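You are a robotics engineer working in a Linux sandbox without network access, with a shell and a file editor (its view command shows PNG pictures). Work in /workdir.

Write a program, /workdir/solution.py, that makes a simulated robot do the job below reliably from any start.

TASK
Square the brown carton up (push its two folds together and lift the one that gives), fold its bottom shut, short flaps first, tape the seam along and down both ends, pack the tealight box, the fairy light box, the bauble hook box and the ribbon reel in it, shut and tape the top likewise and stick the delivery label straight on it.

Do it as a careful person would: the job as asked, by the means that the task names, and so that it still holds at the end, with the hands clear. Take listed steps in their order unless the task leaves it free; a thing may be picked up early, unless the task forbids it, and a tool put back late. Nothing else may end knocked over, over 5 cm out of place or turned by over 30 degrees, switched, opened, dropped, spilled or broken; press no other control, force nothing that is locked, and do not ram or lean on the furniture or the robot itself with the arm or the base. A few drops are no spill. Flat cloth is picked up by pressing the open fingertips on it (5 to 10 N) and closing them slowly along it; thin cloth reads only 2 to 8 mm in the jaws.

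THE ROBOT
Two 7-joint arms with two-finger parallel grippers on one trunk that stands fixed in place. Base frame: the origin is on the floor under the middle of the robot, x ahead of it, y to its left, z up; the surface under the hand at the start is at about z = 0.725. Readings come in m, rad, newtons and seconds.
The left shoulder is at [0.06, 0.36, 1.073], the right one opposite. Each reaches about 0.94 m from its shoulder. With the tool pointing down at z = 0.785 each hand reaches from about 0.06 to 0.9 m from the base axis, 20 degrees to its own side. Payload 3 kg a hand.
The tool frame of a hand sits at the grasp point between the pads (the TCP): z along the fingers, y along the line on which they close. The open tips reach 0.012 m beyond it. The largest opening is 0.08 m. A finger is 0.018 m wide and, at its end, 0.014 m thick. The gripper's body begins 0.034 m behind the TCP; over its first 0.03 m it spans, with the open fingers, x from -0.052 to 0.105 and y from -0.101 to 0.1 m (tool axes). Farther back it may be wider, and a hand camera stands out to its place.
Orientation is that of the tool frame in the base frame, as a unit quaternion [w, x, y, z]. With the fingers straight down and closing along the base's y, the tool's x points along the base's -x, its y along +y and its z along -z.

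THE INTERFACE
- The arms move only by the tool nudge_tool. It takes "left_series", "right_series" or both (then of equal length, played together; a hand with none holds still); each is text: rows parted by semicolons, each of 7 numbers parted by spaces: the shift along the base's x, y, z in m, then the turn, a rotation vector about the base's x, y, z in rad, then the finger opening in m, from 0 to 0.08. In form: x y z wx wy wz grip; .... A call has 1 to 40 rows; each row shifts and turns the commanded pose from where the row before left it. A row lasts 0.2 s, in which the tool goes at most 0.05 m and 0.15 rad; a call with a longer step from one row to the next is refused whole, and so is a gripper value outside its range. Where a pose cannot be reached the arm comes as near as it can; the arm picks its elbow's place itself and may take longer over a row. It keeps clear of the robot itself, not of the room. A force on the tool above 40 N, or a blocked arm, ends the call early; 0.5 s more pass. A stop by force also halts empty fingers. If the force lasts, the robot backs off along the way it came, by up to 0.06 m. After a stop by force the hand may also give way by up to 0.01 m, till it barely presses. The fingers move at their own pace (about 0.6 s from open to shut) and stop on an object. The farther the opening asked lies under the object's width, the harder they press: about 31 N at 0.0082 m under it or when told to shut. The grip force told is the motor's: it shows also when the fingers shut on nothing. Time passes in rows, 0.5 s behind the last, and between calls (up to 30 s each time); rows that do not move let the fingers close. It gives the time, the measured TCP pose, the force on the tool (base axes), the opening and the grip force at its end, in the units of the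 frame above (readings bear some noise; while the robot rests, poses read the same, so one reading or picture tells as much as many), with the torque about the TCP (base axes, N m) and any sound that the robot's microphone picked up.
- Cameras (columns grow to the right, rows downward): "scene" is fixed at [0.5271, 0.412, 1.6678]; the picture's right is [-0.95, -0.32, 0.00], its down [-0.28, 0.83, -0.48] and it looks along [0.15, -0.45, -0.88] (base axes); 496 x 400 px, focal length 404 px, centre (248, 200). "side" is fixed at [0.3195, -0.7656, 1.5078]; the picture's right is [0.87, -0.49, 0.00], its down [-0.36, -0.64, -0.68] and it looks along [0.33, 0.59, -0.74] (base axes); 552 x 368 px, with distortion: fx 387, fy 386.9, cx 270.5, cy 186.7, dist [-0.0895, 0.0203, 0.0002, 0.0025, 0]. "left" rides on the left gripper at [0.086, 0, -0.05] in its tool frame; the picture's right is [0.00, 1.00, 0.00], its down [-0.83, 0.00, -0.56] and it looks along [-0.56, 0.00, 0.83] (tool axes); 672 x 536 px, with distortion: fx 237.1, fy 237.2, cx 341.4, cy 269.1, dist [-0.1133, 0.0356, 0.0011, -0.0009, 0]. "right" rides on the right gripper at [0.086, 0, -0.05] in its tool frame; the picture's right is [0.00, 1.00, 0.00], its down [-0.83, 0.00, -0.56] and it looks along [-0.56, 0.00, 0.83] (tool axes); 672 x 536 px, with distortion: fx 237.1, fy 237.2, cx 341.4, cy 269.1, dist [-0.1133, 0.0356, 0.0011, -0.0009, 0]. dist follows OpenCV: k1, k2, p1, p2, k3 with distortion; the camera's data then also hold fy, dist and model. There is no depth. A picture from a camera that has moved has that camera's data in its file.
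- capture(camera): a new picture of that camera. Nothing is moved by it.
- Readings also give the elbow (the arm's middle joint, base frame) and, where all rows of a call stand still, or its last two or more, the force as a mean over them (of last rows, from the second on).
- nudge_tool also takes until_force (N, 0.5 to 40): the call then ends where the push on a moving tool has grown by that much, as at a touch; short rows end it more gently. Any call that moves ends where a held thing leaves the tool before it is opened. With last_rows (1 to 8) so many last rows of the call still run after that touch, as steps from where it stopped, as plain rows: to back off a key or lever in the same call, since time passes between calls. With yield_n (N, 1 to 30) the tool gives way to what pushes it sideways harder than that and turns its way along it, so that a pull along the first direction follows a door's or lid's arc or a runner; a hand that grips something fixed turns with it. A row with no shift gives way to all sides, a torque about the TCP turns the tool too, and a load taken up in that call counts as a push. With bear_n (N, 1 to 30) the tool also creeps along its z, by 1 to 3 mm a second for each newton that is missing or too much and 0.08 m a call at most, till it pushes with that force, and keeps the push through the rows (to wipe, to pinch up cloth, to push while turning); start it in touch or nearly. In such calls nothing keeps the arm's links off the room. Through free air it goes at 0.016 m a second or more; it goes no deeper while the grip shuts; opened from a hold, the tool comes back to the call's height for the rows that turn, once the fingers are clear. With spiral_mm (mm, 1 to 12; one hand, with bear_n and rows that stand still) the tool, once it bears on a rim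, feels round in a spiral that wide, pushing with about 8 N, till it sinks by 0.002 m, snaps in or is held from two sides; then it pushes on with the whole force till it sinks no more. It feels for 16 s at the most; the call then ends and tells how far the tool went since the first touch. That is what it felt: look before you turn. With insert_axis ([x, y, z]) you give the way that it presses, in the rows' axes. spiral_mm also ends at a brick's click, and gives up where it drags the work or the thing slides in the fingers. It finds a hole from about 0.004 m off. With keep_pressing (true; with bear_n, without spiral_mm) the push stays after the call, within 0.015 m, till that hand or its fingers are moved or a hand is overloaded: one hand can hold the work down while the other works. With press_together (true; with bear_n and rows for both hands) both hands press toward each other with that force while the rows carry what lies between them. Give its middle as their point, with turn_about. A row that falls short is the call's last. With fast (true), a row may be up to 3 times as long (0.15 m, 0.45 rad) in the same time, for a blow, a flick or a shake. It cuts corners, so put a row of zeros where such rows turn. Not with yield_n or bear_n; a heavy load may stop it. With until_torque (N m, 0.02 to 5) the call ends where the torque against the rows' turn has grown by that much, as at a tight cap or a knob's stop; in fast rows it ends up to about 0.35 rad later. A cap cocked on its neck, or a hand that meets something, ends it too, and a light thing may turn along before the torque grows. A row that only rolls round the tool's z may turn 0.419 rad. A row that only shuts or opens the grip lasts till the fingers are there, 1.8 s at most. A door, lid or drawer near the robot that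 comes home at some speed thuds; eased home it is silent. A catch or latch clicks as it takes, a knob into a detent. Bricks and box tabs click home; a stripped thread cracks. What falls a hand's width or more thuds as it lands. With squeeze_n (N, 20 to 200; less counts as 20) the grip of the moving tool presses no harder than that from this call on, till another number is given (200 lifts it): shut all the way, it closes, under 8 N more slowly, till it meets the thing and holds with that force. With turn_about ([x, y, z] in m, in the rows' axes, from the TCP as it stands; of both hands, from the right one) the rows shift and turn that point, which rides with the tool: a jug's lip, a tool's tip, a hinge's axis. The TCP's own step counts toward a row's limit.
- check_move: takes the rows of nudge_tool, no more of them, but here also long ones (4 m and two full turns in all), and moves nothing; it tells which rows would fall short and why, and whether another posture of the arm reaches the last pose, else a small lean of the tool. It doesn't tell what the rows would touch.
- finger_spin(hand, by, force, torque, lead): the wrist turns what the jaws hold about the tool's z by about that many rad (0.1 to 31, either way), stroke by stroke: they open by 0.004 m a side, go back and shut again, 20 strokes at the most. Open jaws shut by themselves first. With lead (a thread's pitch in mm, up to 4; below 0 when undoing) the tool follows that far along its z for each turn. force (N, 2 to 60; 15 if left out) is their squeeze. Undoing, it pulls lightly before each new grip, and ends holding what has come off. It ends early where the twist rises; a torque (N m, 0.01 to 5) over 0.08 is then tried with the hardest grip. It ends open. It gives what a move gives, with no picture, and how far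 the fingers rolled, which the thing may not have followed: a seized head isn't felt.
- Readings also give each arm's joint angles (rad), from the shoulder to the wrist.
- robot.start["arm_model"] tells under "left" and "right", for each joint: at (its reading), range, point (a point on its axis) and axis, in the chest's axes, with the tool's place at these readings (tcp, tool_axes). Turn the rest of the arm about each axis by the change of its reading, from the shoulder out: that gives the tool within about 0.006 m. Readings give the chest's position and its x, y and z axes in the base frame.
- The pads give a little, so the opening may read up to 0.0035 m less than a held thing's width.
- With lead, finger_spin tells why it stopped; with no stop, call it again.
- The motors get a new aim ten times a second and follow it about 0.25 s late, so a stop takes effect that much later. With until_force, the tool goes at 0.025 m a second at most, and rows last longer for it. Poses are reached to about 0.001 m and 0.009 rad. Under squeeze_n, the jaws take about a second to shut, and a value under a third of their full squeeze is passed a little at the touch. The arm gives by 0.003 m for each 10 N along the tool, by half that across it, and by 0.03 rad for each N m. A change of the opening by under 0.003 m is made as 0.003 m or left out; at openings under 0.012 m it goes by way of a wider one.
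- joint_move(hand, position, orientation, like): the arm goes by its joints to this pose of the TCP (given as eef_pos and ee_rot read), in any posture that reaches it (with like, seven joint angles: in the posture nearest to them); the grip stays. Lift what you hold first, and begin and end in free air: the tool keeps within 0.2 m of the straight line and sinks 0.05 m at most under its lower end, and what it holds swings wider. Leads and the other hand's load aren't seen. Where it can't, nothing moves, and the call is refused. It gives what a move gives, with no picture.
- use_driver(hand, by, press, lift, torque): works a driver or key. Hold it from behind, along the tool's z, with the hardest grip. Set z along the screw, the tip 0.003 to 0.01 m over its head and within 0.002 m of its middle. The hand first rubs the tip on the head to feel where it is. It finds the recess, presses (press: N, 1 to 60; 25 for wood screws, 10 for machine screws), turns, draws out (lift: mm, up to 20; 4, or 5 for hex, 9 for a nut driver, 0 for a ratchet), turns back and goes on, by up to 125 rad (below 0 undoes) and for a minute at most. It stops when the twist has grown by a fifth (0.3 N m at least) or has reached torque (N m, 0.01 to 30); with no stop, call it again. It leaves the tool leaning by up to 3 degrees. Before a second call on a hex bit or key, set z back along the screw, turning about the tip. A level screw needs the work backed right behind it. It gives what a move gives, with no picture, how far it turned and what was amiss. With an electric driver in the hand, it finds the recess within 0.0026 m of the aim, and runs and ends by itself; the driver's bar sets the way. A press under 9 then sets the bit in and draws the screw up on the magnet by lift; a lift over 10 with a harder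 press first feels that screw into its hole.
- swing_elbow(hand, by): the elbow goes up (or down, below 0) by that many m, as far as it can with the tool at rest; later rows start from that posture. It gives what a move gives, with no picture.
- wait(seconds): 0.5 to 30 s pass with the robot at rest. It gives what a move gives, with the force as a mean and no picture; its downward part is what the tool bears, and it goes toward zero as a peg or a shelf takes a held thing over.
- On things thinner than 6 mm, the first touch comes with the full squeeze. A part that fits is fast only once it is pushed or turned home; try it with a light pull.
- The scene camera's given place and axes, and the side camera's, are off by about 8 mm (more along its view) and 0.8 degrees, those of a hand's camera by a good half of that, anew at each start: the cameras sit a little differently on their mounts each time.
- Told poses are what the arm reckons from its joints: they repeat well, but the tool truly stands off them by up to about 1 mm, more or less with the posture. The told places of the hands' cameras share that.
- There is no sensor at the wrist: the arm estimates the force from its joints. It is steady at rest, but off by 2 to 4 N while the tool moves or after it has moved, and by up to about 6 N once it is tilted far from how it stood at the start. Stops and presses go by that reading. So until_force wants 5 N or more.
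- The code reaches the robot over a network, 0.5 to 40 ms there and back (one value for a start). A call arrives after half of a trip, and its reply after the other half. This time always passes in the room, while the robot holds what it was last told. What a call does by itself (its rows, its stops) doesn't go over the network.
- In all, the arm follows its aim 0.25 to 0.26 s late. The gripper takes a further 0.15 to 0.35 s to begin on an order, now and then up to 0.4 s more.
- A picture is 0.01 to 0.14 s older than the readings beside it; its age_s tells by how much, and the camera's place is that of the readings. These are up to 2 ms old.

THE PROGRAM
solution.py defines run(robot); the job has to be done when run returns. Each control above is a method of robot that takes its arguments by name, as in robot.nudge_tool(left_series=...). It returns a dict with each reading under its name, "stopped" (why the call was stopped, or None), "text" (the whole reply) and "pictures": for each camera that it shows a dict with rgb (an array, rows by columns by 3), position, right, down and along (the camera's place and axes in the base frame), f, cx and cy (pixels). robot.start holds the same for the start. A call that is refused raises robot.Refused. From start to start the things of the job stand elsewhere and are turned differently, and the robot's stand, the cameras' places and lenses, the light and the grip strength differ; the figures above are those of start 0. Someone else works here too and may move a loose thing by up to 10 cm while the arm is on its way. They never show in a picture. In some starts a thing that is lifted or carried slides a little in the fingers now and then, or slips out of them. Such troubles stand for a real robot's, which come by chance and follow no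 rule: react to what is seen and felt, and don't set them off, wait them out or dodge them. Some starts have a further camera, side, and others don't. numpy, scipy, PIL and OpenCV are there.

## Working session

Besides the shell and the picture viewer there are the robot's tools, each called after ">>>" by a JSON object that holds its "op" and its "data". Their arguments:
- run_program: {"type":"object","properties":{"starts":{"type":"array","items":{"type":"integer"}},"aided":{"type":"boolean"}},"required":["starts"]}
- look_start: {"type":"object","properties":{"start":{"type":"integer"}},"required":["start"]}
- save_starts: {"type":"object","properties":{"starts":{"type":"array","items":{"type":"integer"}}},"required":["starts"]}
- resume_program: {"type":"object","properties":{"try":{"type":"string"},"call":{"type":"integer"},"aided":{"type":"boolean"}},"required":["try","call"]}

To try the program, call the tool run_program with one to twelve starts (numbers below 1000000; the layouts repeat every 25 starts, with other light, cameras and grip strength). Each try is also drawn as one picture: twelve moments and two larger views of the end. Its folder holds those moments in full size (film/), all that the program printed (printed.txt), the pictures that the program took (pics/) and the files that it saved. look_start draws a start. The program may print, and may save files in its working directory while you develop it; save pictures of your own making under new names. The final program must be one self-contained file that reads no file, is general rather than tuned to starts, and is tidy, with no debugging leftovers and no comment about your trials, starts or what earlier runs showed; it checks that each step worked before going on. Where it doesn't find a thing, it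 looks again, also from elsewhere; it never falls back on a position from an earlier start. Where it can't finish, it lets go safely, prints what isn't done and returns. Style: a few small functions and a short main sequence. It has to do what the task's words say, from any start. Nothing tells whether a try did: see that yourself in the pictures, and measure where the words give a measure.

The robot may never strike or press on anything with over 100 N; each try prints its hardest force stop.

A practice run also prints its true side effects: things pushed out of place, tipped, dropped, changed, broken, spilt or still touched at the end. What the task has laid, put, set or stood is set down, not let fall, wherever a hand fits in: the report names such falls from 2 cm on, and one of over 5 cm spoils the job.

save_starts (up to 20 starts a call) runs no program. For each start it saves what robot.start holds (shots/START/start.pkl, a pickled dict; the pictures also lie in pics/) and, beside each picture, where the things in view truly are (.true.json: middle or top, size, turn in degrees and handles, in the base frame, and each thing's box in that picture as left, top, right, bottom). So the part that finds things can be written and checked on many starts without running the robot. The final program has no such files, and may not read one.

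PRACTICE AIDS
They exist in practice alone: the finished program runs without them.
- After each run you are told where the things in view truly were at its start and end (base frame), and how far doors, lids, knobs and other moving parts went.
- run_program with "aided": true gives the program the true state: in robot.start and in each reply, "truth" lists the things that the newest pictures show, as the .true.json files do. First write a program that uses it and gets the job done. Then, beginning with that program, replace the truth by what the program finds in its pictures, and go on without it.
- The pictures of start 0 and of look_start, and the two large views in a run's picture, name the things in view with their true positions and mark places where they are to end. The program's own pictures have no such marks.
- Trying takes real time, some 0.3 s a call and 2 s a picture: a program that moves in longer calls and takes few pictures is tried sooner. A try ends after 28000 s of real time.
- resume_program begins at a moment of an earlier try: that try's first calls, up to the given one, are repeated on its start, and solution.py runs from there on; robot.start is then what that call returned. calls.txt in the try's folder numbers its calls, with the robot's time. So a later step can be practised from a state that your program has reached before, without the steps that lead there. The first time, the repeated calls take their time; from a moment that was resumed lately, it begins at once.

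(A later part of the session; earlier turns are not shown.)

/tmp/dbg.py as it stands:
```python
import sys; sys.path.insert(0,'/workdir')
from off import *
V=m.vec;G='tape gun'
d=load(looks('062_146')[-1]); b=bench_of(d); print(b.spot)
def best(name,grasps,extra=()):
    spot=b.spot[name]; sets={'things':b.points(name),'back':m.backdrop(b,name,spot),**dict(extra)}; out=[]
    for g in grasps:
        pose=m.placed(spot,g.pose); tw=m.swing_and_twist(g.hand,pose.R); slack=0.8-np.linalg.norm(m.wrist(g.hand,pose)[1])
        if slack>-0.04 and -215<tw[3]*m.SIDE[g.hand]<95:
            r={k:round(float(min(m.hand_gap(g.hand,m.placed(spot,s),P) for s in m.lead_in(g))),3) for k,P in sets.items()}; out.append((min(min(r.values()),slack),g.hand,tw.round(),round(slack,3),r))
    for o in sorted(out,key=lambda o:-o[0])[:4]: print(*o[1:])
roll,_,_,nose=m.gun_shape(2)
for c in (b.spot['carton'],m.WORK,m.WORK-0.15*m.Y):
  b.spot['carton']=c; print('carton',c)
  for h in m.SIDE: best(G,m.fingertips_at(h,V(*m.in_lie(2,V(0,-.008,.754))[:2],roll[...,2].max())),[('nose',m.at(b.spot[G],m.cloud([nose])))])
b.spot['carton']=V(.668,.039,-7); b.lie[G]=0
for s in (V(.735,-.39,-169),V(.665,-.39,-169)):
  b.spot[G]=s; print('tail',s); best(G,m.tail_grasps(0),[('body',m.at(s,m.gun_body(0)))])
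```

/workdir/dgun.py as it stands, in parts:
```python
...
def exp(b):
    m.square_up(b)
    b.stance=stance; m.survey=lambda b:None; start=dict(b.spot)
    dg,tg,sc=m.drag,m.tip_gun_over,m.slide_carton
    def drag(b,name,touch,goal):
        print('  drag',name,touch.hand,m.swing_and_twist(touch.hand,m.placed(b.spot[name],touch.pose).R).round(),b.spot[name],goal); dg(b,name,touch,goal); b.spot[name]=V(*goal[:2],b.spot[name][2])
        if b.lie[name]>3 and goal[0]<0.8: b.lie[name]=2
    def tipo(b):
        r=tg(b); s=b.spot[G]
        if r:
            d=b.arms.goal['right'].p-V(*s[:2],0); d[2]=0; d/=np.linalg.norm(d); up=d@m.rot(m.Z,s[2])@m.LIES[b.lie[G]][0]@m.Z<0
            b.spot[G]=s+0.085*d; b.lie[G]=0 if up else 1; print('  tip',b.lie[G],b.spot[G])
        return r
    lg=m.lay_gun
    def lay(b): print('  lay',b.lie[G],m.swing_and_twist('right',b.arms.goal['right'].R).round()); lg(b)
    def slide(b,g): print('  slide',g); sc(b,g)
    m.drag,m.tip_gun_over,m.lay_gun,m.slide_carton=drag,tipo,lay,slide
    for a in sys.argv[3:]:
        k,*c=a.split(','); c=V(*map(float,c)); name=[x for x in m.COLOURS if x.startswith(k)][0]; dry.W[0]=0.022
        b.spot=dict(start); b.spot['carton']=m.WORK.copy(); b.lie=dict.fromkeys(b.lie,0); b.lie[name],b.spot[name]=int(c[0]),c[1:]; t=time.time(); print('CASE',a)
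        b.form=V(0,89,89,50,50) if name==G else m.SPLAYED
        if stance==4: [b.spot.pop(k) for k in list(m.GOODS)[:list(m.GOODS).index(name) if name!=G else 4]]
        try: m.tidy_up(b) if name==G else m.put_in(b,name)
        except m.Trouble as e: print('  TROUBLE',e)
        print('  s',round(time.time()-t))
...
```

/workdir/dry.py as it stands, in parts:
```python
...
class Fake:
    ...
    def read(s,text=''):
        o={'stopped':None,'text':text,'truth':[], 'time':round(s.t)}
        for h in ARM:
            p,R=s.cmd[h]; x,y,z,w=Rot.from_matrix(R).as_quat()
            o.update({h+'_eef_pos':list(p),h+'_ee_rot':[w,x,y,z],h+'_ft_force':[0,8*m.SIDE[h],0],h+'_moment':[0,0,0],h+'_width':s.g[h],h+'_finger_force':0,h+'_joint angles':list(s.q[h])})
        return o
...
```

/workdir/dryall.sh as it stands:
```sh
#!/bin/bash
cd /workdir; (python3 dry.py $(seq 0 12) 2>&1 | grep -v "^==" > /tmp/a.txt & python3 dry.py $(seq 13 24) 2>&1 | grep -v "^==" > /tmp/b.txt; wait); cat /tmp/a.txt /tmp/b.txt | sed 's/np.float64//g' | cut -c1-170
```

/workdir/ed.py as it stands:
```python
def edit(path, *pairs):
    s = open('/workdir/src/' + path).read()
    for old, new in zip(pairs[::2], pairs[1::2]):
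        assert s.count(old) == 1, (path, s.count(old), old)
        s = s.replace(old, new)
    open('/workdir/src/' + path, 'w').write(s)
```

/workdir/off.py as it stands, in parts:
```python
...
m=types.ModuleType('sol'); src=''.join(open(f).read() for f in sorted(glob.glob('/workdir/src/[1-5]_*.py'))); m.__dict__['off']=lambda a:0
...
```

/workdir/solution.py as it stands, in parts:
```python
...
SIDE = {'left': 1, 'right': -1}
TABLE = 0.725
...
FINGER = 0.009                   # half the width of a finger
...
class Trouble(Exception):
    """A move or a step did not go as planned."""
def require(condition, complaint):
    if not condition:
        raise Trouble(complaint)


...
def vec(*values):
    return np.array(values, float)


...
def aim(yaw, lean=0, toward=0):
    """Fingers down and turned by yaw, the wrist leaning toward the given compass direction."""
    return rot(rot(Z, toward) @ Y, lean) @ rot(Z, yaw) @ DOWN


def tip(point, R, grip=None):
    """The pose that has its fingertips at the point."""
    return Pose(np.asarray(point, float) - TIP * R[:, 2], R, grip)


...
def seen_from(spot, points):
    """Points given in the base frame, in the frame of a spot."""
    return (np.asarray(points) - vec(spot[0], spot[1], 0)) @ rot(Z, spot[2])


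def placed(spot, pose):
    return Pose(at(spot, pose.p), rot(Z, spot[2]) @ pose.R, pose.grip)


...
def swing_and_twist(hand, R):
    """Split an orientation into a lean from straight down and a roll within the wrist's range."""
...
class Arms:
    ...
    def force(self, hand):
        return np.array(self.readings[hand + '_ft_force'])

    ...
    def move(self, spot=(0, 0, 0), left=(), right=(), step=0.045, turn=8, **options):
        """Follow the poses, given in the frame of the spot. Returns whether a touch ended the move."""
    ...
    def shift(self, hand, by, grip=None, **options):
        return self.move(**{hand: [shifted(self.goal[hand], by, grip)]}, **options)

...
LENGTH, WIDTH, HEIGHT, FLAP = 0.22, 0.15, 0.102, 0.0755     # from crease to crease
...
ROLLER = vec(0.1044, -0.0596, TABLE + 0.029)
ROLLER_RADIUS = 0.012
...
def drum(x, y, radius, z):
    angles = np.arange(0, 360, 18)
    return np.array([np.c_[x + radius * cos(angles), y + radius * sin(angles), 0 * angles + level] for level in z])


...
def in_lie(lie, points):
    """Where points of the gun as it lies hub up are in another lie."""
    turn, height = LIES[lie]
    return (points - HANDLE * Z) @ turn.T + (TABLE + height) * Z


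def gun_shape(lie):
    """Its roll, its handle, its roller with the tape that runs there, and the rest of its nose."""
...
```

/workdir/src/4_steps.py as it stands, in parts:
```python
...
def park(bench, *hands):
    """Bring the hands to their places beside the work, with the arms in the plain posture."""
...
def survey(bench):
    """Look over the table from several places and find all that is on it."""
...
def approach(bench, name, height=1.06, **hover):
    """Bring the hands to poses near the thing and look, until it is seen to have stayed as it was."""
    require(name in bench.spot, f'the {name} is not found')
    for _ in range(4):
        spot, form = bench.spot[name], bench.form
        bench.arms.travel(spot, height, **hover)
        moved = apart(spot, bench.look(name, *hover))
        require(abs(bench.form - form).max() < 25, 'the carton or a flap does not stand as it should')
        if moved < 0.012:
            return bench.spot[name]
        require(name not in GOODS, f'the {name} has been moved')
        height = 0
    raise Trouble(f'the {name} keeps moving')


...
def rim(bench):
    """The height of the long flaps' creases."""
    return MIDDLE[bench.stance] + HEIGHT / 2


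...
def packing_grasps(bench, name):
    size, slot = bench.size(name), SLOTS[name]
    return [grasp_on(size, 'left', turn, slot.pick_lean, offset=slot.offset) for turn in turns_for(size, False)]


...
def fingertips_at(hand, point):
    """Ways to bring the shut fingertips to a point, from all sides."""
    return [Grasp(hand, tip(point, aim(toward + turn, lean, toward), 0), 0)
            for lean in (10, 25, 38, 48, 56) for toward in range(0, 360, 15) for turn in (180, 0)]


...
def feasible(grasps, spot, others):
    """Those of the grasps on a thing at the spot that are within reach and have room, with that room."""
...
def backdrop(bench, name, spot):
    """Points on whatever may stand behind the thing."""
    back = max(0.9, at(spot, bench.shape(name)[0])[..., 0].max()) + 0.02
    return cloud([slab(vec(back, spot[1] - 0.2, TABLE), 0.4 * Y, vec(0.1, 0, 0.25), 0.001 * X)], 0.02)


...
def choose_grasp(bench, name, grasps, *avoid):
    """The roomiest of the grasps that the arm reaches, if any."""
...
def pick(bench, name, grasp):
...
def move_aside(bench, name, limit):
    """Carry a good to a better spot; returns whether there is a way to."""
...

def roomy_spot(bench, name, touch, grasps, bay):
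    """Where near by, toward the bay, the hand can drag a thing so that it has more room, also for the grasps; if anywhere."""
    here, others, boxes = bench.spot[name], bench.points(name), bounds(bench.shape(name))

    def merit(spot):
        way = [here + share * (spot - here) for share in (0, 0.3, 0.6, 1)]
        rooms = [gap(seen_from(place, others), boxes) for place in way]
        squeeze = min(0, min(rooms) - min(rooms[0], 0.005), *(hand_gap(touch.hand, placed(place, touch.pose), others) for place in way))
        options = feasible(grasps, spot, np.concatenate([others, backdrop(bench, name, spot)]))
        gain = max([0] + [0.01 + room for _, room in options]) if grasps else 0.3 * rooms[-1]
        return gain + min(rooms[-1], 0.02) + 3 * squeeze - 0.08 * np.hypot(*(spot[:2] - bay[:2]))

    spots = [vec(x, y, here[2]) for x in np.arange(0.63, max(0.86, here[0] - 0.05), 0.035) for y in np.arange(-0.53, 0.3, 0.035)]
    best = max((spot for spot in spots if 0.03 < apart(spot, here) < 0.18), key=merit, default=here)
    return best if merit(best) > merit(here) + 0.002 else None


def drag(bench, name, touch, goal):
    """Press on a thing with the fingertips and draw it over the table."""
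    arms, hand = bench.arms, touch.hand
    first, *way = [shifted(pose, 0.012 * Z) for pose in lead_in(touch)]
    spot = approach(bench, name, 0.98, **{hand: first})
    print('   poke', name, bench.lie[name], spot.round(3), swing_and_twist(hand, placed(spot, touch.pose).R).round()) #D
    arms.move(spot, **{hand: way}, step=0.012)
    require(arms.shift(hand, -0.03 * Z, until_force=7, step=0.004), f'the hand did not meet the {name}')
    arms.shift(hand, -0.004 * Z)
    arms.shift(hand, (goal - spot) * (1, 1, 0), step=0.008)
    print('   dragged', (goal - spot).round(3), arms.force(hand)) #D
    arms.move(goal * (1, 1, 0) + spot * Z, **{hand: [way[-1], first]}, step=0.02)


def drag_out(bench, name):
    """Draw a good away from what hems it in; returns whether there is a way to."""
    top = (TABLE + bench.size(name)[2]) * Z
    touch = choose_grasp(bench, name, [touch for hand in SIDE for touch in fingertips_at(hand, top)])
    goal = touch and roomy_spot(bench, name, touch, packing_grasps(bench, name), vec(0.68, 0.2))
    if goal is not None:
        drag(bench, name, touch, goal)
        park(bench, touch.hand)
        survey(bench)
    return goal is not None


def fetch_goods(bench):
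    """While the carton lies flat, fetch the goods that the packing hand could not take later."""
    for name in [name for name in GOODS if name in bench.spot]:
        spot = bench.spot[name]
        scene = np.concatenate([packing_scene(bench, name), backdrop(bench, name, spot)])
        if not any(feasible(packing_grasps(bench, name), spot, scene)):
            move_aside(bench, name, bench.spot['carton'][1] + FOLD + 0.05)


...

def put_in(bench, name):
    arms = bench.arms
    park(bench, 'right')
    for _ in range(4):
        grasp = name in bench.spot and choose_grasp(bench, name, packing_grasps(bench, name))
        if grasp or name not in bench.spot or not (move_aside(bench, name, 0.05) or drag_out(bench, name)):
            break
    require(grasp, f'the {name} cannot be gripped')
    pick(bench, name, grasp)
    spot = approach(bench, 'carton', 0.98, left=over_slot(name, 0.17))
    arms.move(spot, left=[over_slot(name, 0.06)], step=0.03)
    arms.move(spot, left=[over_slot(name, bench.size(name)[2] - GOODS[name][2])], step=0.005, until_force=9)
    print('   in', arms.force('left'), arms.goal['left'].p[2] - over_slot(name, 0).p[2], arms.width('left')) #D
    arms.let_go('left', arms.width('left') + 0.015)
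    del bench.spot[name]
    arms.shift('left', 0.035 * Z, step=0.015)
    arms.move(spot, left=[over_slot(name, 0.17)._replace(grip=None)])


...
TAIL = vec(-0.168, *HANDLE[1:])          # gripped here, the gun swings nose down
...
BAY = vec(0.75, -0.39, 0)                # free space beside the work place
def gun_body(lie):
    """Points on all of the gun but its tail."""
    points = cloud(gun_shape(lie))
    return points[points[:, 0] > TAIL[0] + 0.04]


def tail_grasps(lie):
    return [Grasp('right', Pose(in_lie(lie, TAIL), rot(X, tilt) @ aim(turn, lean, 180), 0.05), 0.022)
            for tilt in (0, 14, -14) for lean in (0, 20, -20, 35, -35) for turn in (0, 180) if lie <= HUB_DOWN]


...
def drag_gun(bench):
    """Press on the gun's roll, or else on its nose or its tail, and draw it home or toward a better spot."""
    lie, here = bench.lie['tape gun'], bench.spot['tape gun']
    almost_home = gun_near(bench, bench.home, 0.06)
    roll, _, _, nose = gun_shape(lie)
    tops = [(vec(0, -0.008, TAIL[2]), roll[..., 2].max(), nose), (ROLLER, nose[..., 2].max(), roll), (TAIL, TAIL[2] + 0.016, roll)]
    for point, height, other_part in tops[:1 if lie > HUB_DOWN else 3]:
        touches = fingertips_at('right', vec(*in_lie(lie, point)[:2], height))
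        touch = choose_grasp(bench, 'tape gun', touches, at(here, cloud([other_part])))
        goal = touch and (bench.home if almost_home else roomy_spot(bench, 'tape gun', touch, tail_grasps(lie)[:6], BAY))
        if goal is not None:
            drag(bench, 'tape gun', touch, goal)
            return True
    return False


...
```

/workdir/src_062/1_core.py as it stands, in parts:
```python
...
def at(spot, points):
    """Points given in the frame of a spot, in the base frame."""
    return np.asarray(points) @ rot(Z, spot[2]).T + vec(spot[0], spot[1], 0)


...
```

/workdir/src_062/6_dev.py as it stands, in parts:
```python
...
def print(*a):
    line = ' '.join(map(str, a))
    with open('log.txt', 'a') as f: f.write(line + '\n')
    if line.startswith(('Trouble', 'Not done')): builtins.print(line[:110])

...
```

```bash
cd /workdir && cat > /tmp/e4.py <<'P'
from ed import edit
edit('4_steps.py',
'''    roll, _, _, nose = gun_shape(lie)
    tops = [(vec(0, -0.008, TAIL[2]), roll[..., 2].max(), nose), (ROLLER, nose[..., 2].max(), roll), (TAIL, TAIL[2] + 0.016, roll)]
''','''    roll, roller = gun_shape(lie)[0], in_lie(lie, drum(*ROLLER[:2], ROLLER_RADIUS, (TABLE, TABLE + 0.058)))
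    tops = [(vec(0, -0.008, TAIL[2]), roll[..., 2].max(), roller), (ROLLER, roller[..., 2].max(), roll), (TAIL, TAIL[2] + 0.016, roll)]
''',
'''def fetch_goods(bench):''','''def plough(bench, name):
    """Push a good out from under the left flap with the carton, moved from within, and bring that back; if it lies there."""
    def inside(side, far, lift):
        return tip((0, side * (WIDTH / 2 - FINGER) + far, rim(bench) - 0.02 + lift), aim(-90), 0.08)

    x, y, _ = seen_from(bench.spot['carton'], bench.spot[name] * (1, 1, 0))
    if abs(x) > LENGTH / 2 or not 0 < y < 0.2:
        return False
    spot = approach(bench, 'carton', left=inside(0, 0, 0.15))
    bench.arms.move(spot, left=[inside(1, -0.025, 0.06), inside(1, -0.025, 0)], step=0.02)
    bench.arms.move(spot, left=[inside(1, 0.15, 0)], step=0.008)
    print('   ploughed', bench.arms.force('left')) #D
    bench.arms.move(spot, left=[inside(-1, 0.17, 0), inside(-1, 0, 0), inside(-1, 0.03, 0)], step=0.01)
    bench.arms.shift('left', 0.15 * Z)
    return True


def fetch_goods(bench):''',
'''        drag(bench, name, touch, goal)
        park(bench, touch.hand)
        survey(bench)
''','''        drag(bench, name, touch, goal)
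''',
'''    for _ in range(4):
        grasp = name in bench.spot and choose_grasp(bench, name, packing_grasps(bench, name))
        if grasp or name not in bench.spot or not (move_aside(bench, name, 0.05) or drag_out(bench, name)):
            break
    require(grasp, f'the {name} cannot be gripped')
    pick(bench, name, grasp)
''','''    pick(bench, name, packing_grasp(bench, name))
''',
'''def put_in(bench, name):''','''def packing_grasp(bench, name):
    """A grasp from which the good can be packed; the good is first brought to where there is one."""
    for _ in range(4):
        require(name in bench.spot, f'the {name} is not found')
        grasp = choose_grasp(bench, name, packing_grasps(bench, name))
        if grasp:
            return grasp
        if not move_aside(bench, name, 0.05):
            require(plough(bench, name) or drag_out(bench, name), f'the {name} cannot be reached')
            park(bench, *SIDE)
            survey(bench)
    raise Trouble(f'the {name} cannot be gripped')


def put_in(bench, name):''')
P
python3 /tmp/e4.py; cat >> /tmp/dbg.py <<'P'
b.spot[G]=V(.735,-.39,-169); b.arms.reaches=lambda *a:True
t=m.choose_grasp(b,G,m.fingertips_at('right',V(0,-.008,.778))); print(t and m.swing_and_twist('right',m.placed(b.spot[G],t.pose).R).round(), m.roomy_spot(b,G,t,m.tail_grasps(0)[:6],m.BAY))
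P
python3 /tmp/dbg.py | tail -1;  cat src/[1-5]_*.py > solution.py; python3 - <<'P'
s=open('/workdir/dgun.py').read()
s=s.replace("    m.drag,m.tip_gun_over","    pl=m.plough\n    def plough(b,name):\n        r=pl(b,name); print('  plough',r)\n        if r: b.spot[name]=b.spot[name].copy(); b.spot[name][1]=max(b.spot[name][1],0.115)\n        return r\n    m.plough=plough\n    m.drag,m.tip_gun_over")
open('/workdir/dgun.py','w').write(s)
P
(timeout 550 python3 dgun.py 21 2 tape,2,0.9318,-0.0526,-113.8 tape,0,0.735,-0.39,-169 > /tmp/a.txt 2>&1 & timeout 550 python3 dgun.py 16 4 fairy,0,0.66,-0.035,-7 tea,1,0.62,-0.03,10 > /tmp/b.txt 2>&1; wait); cat /tmp/a.txt /tmp/b.txt | sed 's/np.float64//g' | cut -c1-190
```

```text
[  2. -10.   0.  11.] None
home [0. 0. 0.] 0.023
   bring bauble hook box ('left', array([  -7.,  -24.,    0., -197.])) [   0.72    0.28 -107.  ]
   bring fairy light box ('left', array([  0.,  -0.,   0., -53.])) [  0.62   0.28 -53.  ]
CASE tape,2,0.9318,-0.0526,-113.8
  slide [ 0.668  0.039 -7.   ]
  TROUBLE the tape gun cannot be reached
  s 7
CASE tape,0,0.735,-0.39,-169
  slide [ 0.668  0.039 -7.   ]
  TROUBLE the tape gun cannot be reached
  s 70
start 21 done 65 calls 183 s
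home [0. 0. 0.] 0.027
   bring tealight box ('left', array([  0.,  -0.,   0., -28.])) [  0.7    0.34 -28.  ]
CASE fairy,0,0.66,-0.035,-7
   bring fairy light box None None
!! put_in:1537/packing_grasp:1528/plough:1501 left short 0.004 at [ 0.642 -0.176  0.821] [ 0.73  1.56  0.22  0.13 -0.22  1.46 -0.94]
!! put_in:1537/packing_grasp:1528/plough:1502 left short 0.006 at [ 0.642 -0.176  0.858] [ 0.72  1.51  0.32  0.13 -0.32  1.51 -0.93]
  plough True
!! put_in:1537/packing_grasp:1529/park:797 left short 0.145 at [0.64  0.377 1.06 ] [-0.12  1.21  1.65  0.13 -1.58  2.22 -0.08]
  s 10
CASE tea,1,0.62,-0.03,10
   bring tealight box None None
!! put_in:1537/packing_grasp:1528/plough:1501 left short 0.004 at [ 0.642 -0.176  0.821] [ 0.74  1.56  0.08  0.13 -0.08  1.46 -0.94]
!! put_in:1537/packing_grasp:1528/plough:1502 left short 0.006 at [ 0.642 -0.176  0.858] [ 0.73  1.51  0.12  0.13 -0.12  1.51 -0.94]
  plough True
!! put_in:1537/packing_grasp:1529/park:797 left short 0.145 at [0.64  0.377 1.06 ] [-0.12  1.21  1.65  0.13 -1.58  2.22 -0.08]
  s 10
start 16 done 72 calls 197 s
```

```bash
cd /workdir && cat > /tmp/e5.py <<'P'
from ed import edit
edit('4_steps.py',
'''rim(bench) - 0.02 + lift), aim(-90), 0.08)''','''rim(bench) - 0.02 + lift), aim(90), 0.08)''',
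'''    spot = approach(bench, 'carton', left=inside(0, 0, 0.15))
    bench.arms.move(spot, left=[inside(1, -0.025, 0.06), inside(1, -0.025, 0)], step=0.02)
    bench.arms.move(spot, left=[inside(1, 0.15, 0)], step=0.008)
    print('   ploughed', bench.arms.force('left')) #D
    bench.arms.move(spot, left=[inside(-1, 0.17, 0), inside(-1, 0, 0), inside(-1, 0.03, 0)], step=0.01)
    bench.arms.shift('left', 0.15 * Z)
''','''    spot = approach(bench, 'carton', right=inside(0, 0, 0.15))
    bench.arms.move(spot, right=[inside(1, -0.025, 0.06), inside(1, -0.025, 0)], step=0.02)
    bench.arms.move(spot, right=[inside(1, 0.15, 0)], step=0.008)
    print('   ploughed', bench.arms.force('right')) #D
    bench.arms.move(spot, right=[inside(-1, 0.17, 0), inside(-1, 0, 0), inside(-1, 0.03, 0)], step=0.01)
    bench.arms.shift('right', 0.15 * Z)
''',
'def roomy_spot(bench, name, touch, grasps, bay):','def roomy_spot(bench, name, touch, bay, grasps, *avoid):',
'''        options = feasible(grasps, spot, np.concatenate([others, backdrop(bench, name, spot)]))
''','''        scene = np.concatenate([others, backdrop(bench, name, spot), *(at(spot, points) for points in avoid)])
        options = () if spot is here else feasible(grasps, spot, scene)
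''',
"roomy_spot(bench, name, touch, packing_grasps(bench, name), vec(0.68, 0.2))","roomy_spot(bench, name, touch, vec(0.68, 0.2), packing_grasps(bench, name))",
"roomy_spot(bench, 'tape gun', touch, tail_grasps(lie)[:6], BAY))","roomy_spot(bench, 'tape gun', touch, BAY, tail_grasps(lie)[:6], gun_body(lie)))")
P
python3 /tmp/e5.py; sed -i "s/\[('nose',m.at(b.spot\[G\],m.cloud(\[nose\])))\]/[('nose',m.at(b.spot[G],m.cloud([m.in_lie(2,m.drum(*m.ROLLER[:2],.012,(.725,.783)))])))]/; s/for h in m.SIDE: best/for h in ['right']: best/; s/m.roomy_spot(b,G,t,m.tail_grasps(0)\[:6\],m.BAY)/m.roomy_spot(b,G,t,m.BAY,m.tail_grasps(0)[:6],m.gun_body(0))/" /tmp/dbg.py; python3 /tmp/dbg.py | sed 's/np.float64//g' | cut -c1-130 | sed -n '2,6p;$p'
```

```text
carton [ 0.663  0.042 -7.317]
right [ 22. -31.   0.  36.] 0.0 {'things': 0.017, 'back': 0.068, 'nose': -0.011}
right [  4. -38.   0.   6.] 0.003 {'things': -0.01, 'back': 0.078, 'nose': -0.012}
right [  4. -38.   0. 186.] 0.003 {'things': -0.01, 'back': 0.088, 'nose': -0.012}
right [ 14. -35.   0.  21.] 0.007 {'things': 0.002, 'back': 0.078, 'nose': -0.012}
[  2. -10.   0.  11.] [   0.7    -0.39 -169.  ]
```

```bash
cd /workdir && wc -l src/*.py && cat mk.sh
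```

```text
  229 src/1_core.py
  166 src/2_shapes.py
  384 src/3_sight.py
  996 src/4_steps.py
   75 src/5_main.py
   50 src/6_dev.py
 1900 total
#!/bin/bash
# mk.sh final | dev [run:stage,run:stage...|- [stop]]
cd /workdir
if [ "$1" = final ]; then cat src/[1-5]_*.py | grep -v '#D$' | python3 -c "import sys; print(sys.stdin.read().rstrip())" > solution.py; else cat src/[1-6]_*.py > solution.py; fi
python3 - "$@" <<'P'
import sys,base64,pickle,glob
a=sys.argv[1:]; s=open('/workdir/solution.py').read()
if len(a)>1 and a[1]!='-':
    L=[]
    for item in a[1].split(','):
        r,k=item.split(':'); r=r.replace('_','_start')
        f=glob.glob(f'/workdir/runs/{r}{"" if "_" in r else "*"}/stage{int(k):02d}.pkl')[0]; b=open(f,'rb').read(); L.append(base64.b64encode(b)); print('resume',f.split('/')[-2],'call',pickle.loads(b)['calls'])
    s=s.replace('RESUME = None','RESUME = '+repr(L))
if len(a)>2: s=s.replace('STOP = None','STOP = '+a[2])
open('/workdir/solution.py','w').write(s)
P
python3 -m py_compile solution.py && wc -l solution.py
```

```bash
cd /workdir && cat src/1_core.py
```

```text
"""Square a flat carton up, tape its bottom, pack four goods in it, tape its top and label it.

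Lengths are in metres and angles in degrees. A spot is (x, y, yaw) on the table; the steps give their
poses in the frame of the spot at which the hand cameras have just seen the thing.
"""
import itertools
from collections import namedtuple
from contextlib import suppress

import cv2
import numpy as np
from scipy.spatial.transform import Rotation

X, Y, Z = np.eye(3)
DOWN = np.diag([-1.0, 1.0, -1.0])
SIDE = {'left': 1, 'right': -1}
TABLE = 0.725
TIP = 0.012                      # fingertips beyond the grasp point
FINGER = 0.009                   # half the width of a finger
SHOULDER = np.array([0.06, 0.36, 1.073])
WORK = np.array([0.646, -0.14, -7.0])    # where both hands reach all round the carton
EASY_POSTURE = [0, 0, 0, 2.1, 0, 1, 0]

Pose = namedtuple('Pose', 'p R grip')


class Trouble(Exception):
    """A move or a step did not go as planned."""


def require(condition, complaint):
    if not condition:
        raise Trouble(complaint)


# ---------------------------------------------------------------- geometry

def vec(*values):
    return np.array(values, float)


def sin(angle):
    return np.sin(np.radians(angle))


def cos(angle):
    return np.cos(np.radians(angle))


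def rot(axis, angle):
    return cv2.Rodrigues(np.radians(angle) * np.asarray(axis, float))[0]


def wrap(angle, period=360):
    return (angle + period / 2) % period - period / 2


def aim(yaw, lean=0, toward=0):
    """Fingers down and turned by yaw, the wrist leaning toward the given compass direction."""
    return rot(rot(Z, toward) @ Y, lean) @ rot(Z, yaw) @ DOWN


def tip(point, R, grip=None):
    """The pose that has its fingertips at the point."""
    return Pose(np.asarray(point, float) - TIP * R[:, 2], R, grip)


def shifted(pose, by, grip=None):
    return Pose(pose.p + by, pose.R, pose.grip if grip is None else grip)


def at(spot, points):
    """Points given in the frame of a spot, in the base frame."""
    return np.asarray(points) @ rot(Z, spot[2]).T + vec(spot[0], spot[1], 0)


def seen_from(spot, points):
    """Points given in the base frame, in the frame of a spot."""
    return (np.asarray(points) - vec(spot[0], spot[1], 0)) @ rot(Z, spot[2])


def placed(spot, pose):
    return Pose(at(spot, pose.p), rot(Z, spot[2]) @ pose.R, pose.grip)


def apart(spot, other):
    """How far two spots differ, a turn counting as its arc at 0.1 m."""
    return np.hypot(*(spot[:2] - other[:2])) + 0.1 * abs(np.radians(wrap(spot[2] - other[2])))


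def swing_and_twist(hand, R):
    """Split an orientation into a lean from straight down and a roll within the wrist's range."""
    axis = np.cross(-Z, R[:, 2])
    lean = np.degrees(np.arctan2(np.linalg.norm(axis), -R[2, 2]))
    swing = axis * lean / max(np.linalg.norm(axis), 1e-9)
    rest = rot(swing, -1) @ R @ DOWN
    middle = SIDE[hand] * (-60 + 0.75 * lean)
    return np.r_[swing, middle + wrap(np.degrees(np.arctan2(rest[1, 0], rest[0, 0])) - middle)]


def between(hand, start, end, count):
    """Evenly spaced poses from start to end that never roll the wrist past its stop."""
    first, last = swing_and_twist(hand, start.R), swing_and_twist(hand, end.R)
    for share in np.linspace(0, 1, count + 1)[1:]:
        turn = first + share * (last - first)
        yield Pose(start.p + share * (end.p - start.p), rot(turn[:3], 1) @ aim(turn[3]), end.grip)


# ---------------------------------------------------------------- moving

class Arms:
    """Plays lists of poses on one arm or on both together."""

    def __init__(self, robot):
        self.robot = robot
        self.readings = robot.start
        self.held = {}           # for a hand: what it holds, and its pose in that thing's frame
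        self.lost = set()        # what has slipped from a hand
        self.heard = '' #D
        self.goal = {hand: self.pose(hand)._replace(grip=0.08) for hand in SIDE}

    def pose(self, hand):
        w, x, y, z = self.readings[hand + '_ee_rot']
        return Pose(np.array(self.readings[hand + '_eef_pos']), Rotation.from_quat([x, y, z, w]).as_matrix(), None)

    def force(self, hand):
        return np.array(self.readings[hand + '_ft_force'])

    def width(self, hand):
        return self.readings[hand + '_width']

    def note(self, reply):
        self.readings = reply
        self.heard += ' '.join(line for line in reply['text'].split('\n') if 'heard' in line) #D

    def wait(self, seconds):
        self.note(self.robot.wait(seconds=seconds))

    def paths(self, ways, step, turn):
        """Cut the ways into rows of the same number, from the present goals on; a hand that holds a thing stays shut."""
        paths = {hand: [self.goal[hand]] for hand in ways}
        for ends in itertools.zip_longest(*ways.values()):
            legs, count = {}, 1
            for hand, end in zip(ways, ends):
                start = paths[hand][-1]
                end = end or start
                if end.grip is None or hand in self.held:
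                    end = end._replace(grip=start.grip)
                change = swing_and_twist(hand, end.R) - swing_and_twist(hand, start.R)
                angle = np.linalg.norm(change[:3]) + abs(change[3])
                count = max(count, np.linalg.norm(end.p - start.p) / step, angle / turn)
                legs[hand] = (start, end)
            for hand, leg in legs.items():
                paths[hand] += between(hand, *leg, int(np.ceil(count - 1e-6)))
        return paths

    @staticmethod
    def series(paths):
        def row(a, b):
            turn = Rotation.from_matrix(b.R @ a.R.T).as_rotvec()
            return ' '.join(f'{value:.6f}' for value in (*(b.p.round(4) - a.p.round(4)), *turn, np.clip(b.grip, 0, 0.08)))
        return {hand + '_series': '; '.join(map(row, path, path[1:])) for hand, path in paths.items()}

    def move(self, spot=(0, 0, 0), left=(), right=(), step=0.045, turn=8, **options):
        """Follow the poses, given in the frame of the spot. Returns whether a touch ended the move."""
        ways = {hand: [placed(spot, pose) for pose in way] for hand, way in zip(SIDE, (left, right)) if way}
        paths = self.paths(ways, step, turn)
        for first in range(0, len(next(iter(paths.values()))) - 1, 40):
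            part = {hand: path[first:first + 41] for hand, path in paths.items()}
            self.note(self.robot.nudge_tool(**self.series(part), **options))
            reply = self.readings
            fault = reply['stopped'] or next((l for l in reply['text'].split('\n') if 'out of reach' in l), None)
            for hand, path in part.items():
                strayed = fault or 'bear_n' in options
                self.goal[hand] = self.pose(hand)._replace(grip=path[-1].grip) if strayed else path[-1]
            require(self.still_holds('left the tool' in (fault or '')), 'a thing has slipped from the hand')
            if fault and 'until_force' in options and 'as much as was asked' in fault:
                return True
            require(not fault, fault)
        return False

    def shift(self, hand, by, grip=None, **options):
        return self.move(**{hand: [shifted(self.goal[hand], by, grip)]}, **options)

    def hold(self, hand, name, grasp, squeeze):
        self.shift(hand, 0 * Z, 0, squeeze_n=squeeze)
        self.held[hand] = (name, grasp)

    def let_go(self, hand, opening):
        self.held.pop(hand, None)
        self.shift(hand, 0 * Z, opening)

    def still_holds(self, slipped=False):
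        """Forget what is no longer between the fingers; returns whether all is."""
        empty = [hand for hand, (name, _) in self.held.items() if slipped or name != 'label' and self.width(hand) < 0.012]
        self.lost.update(self.held.pop(hand)[0] for hand in empty)
        return not empty

    def route(self, hand, end, height):
        """Up to the height, across, and down to the end."""
        start = self.goal[hand]
        return [shifted(start, max(0, height - start.p[2]) * Z), shifted(end, max(0, height - end.p[2]) * Z), end]

    def travel(self, spot=(0, 0, 0), height=1.06, turn=8, **ends):
        self.move(turn=turn, **{hand: self.route(hand, placed(spot, end), height) for hand, end in ends.items()})
        self.settle(*ends)

    def settle(self, *hands):
        """Take over the measured pose of hands in free air, so that the rows' small errors do not add up."""
        for hand in hands:
            self.goal[hand] = self.pose(hand)._replace(grip=self.goal[hand].grip)

    def tangled(self, hand, limit=1.6):
        """Whether the shoulder has flipped into its mirrored posture, in which the elbow gets in the way."""
        angles = self.readings[hand + '_joint angles']
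        return max(abs(angles[0]), abs(angles[2]), abs(angles[4])) > limit

    def untangle(self, hand, pose):
        """Go by the joints to the pose, in the plain posture."""
        x, y, z, w = Rotation.from_matrix(pose.R).as_quat()
        self.note(self.robot.joint_move(hand=hand, position=list(map(float, pose.p)), like=EASY_POSTURE,
                                        orientation=list(map(float, (w, x, y, z)))))
        self.settle(hand)

    def reaches(self, hand, way):
        paths = self.paths({hand: way}, step=0.25, turn=30)
        return 'every row is in reach' in self.robot.check_move(**self.series(paths))['text']
```

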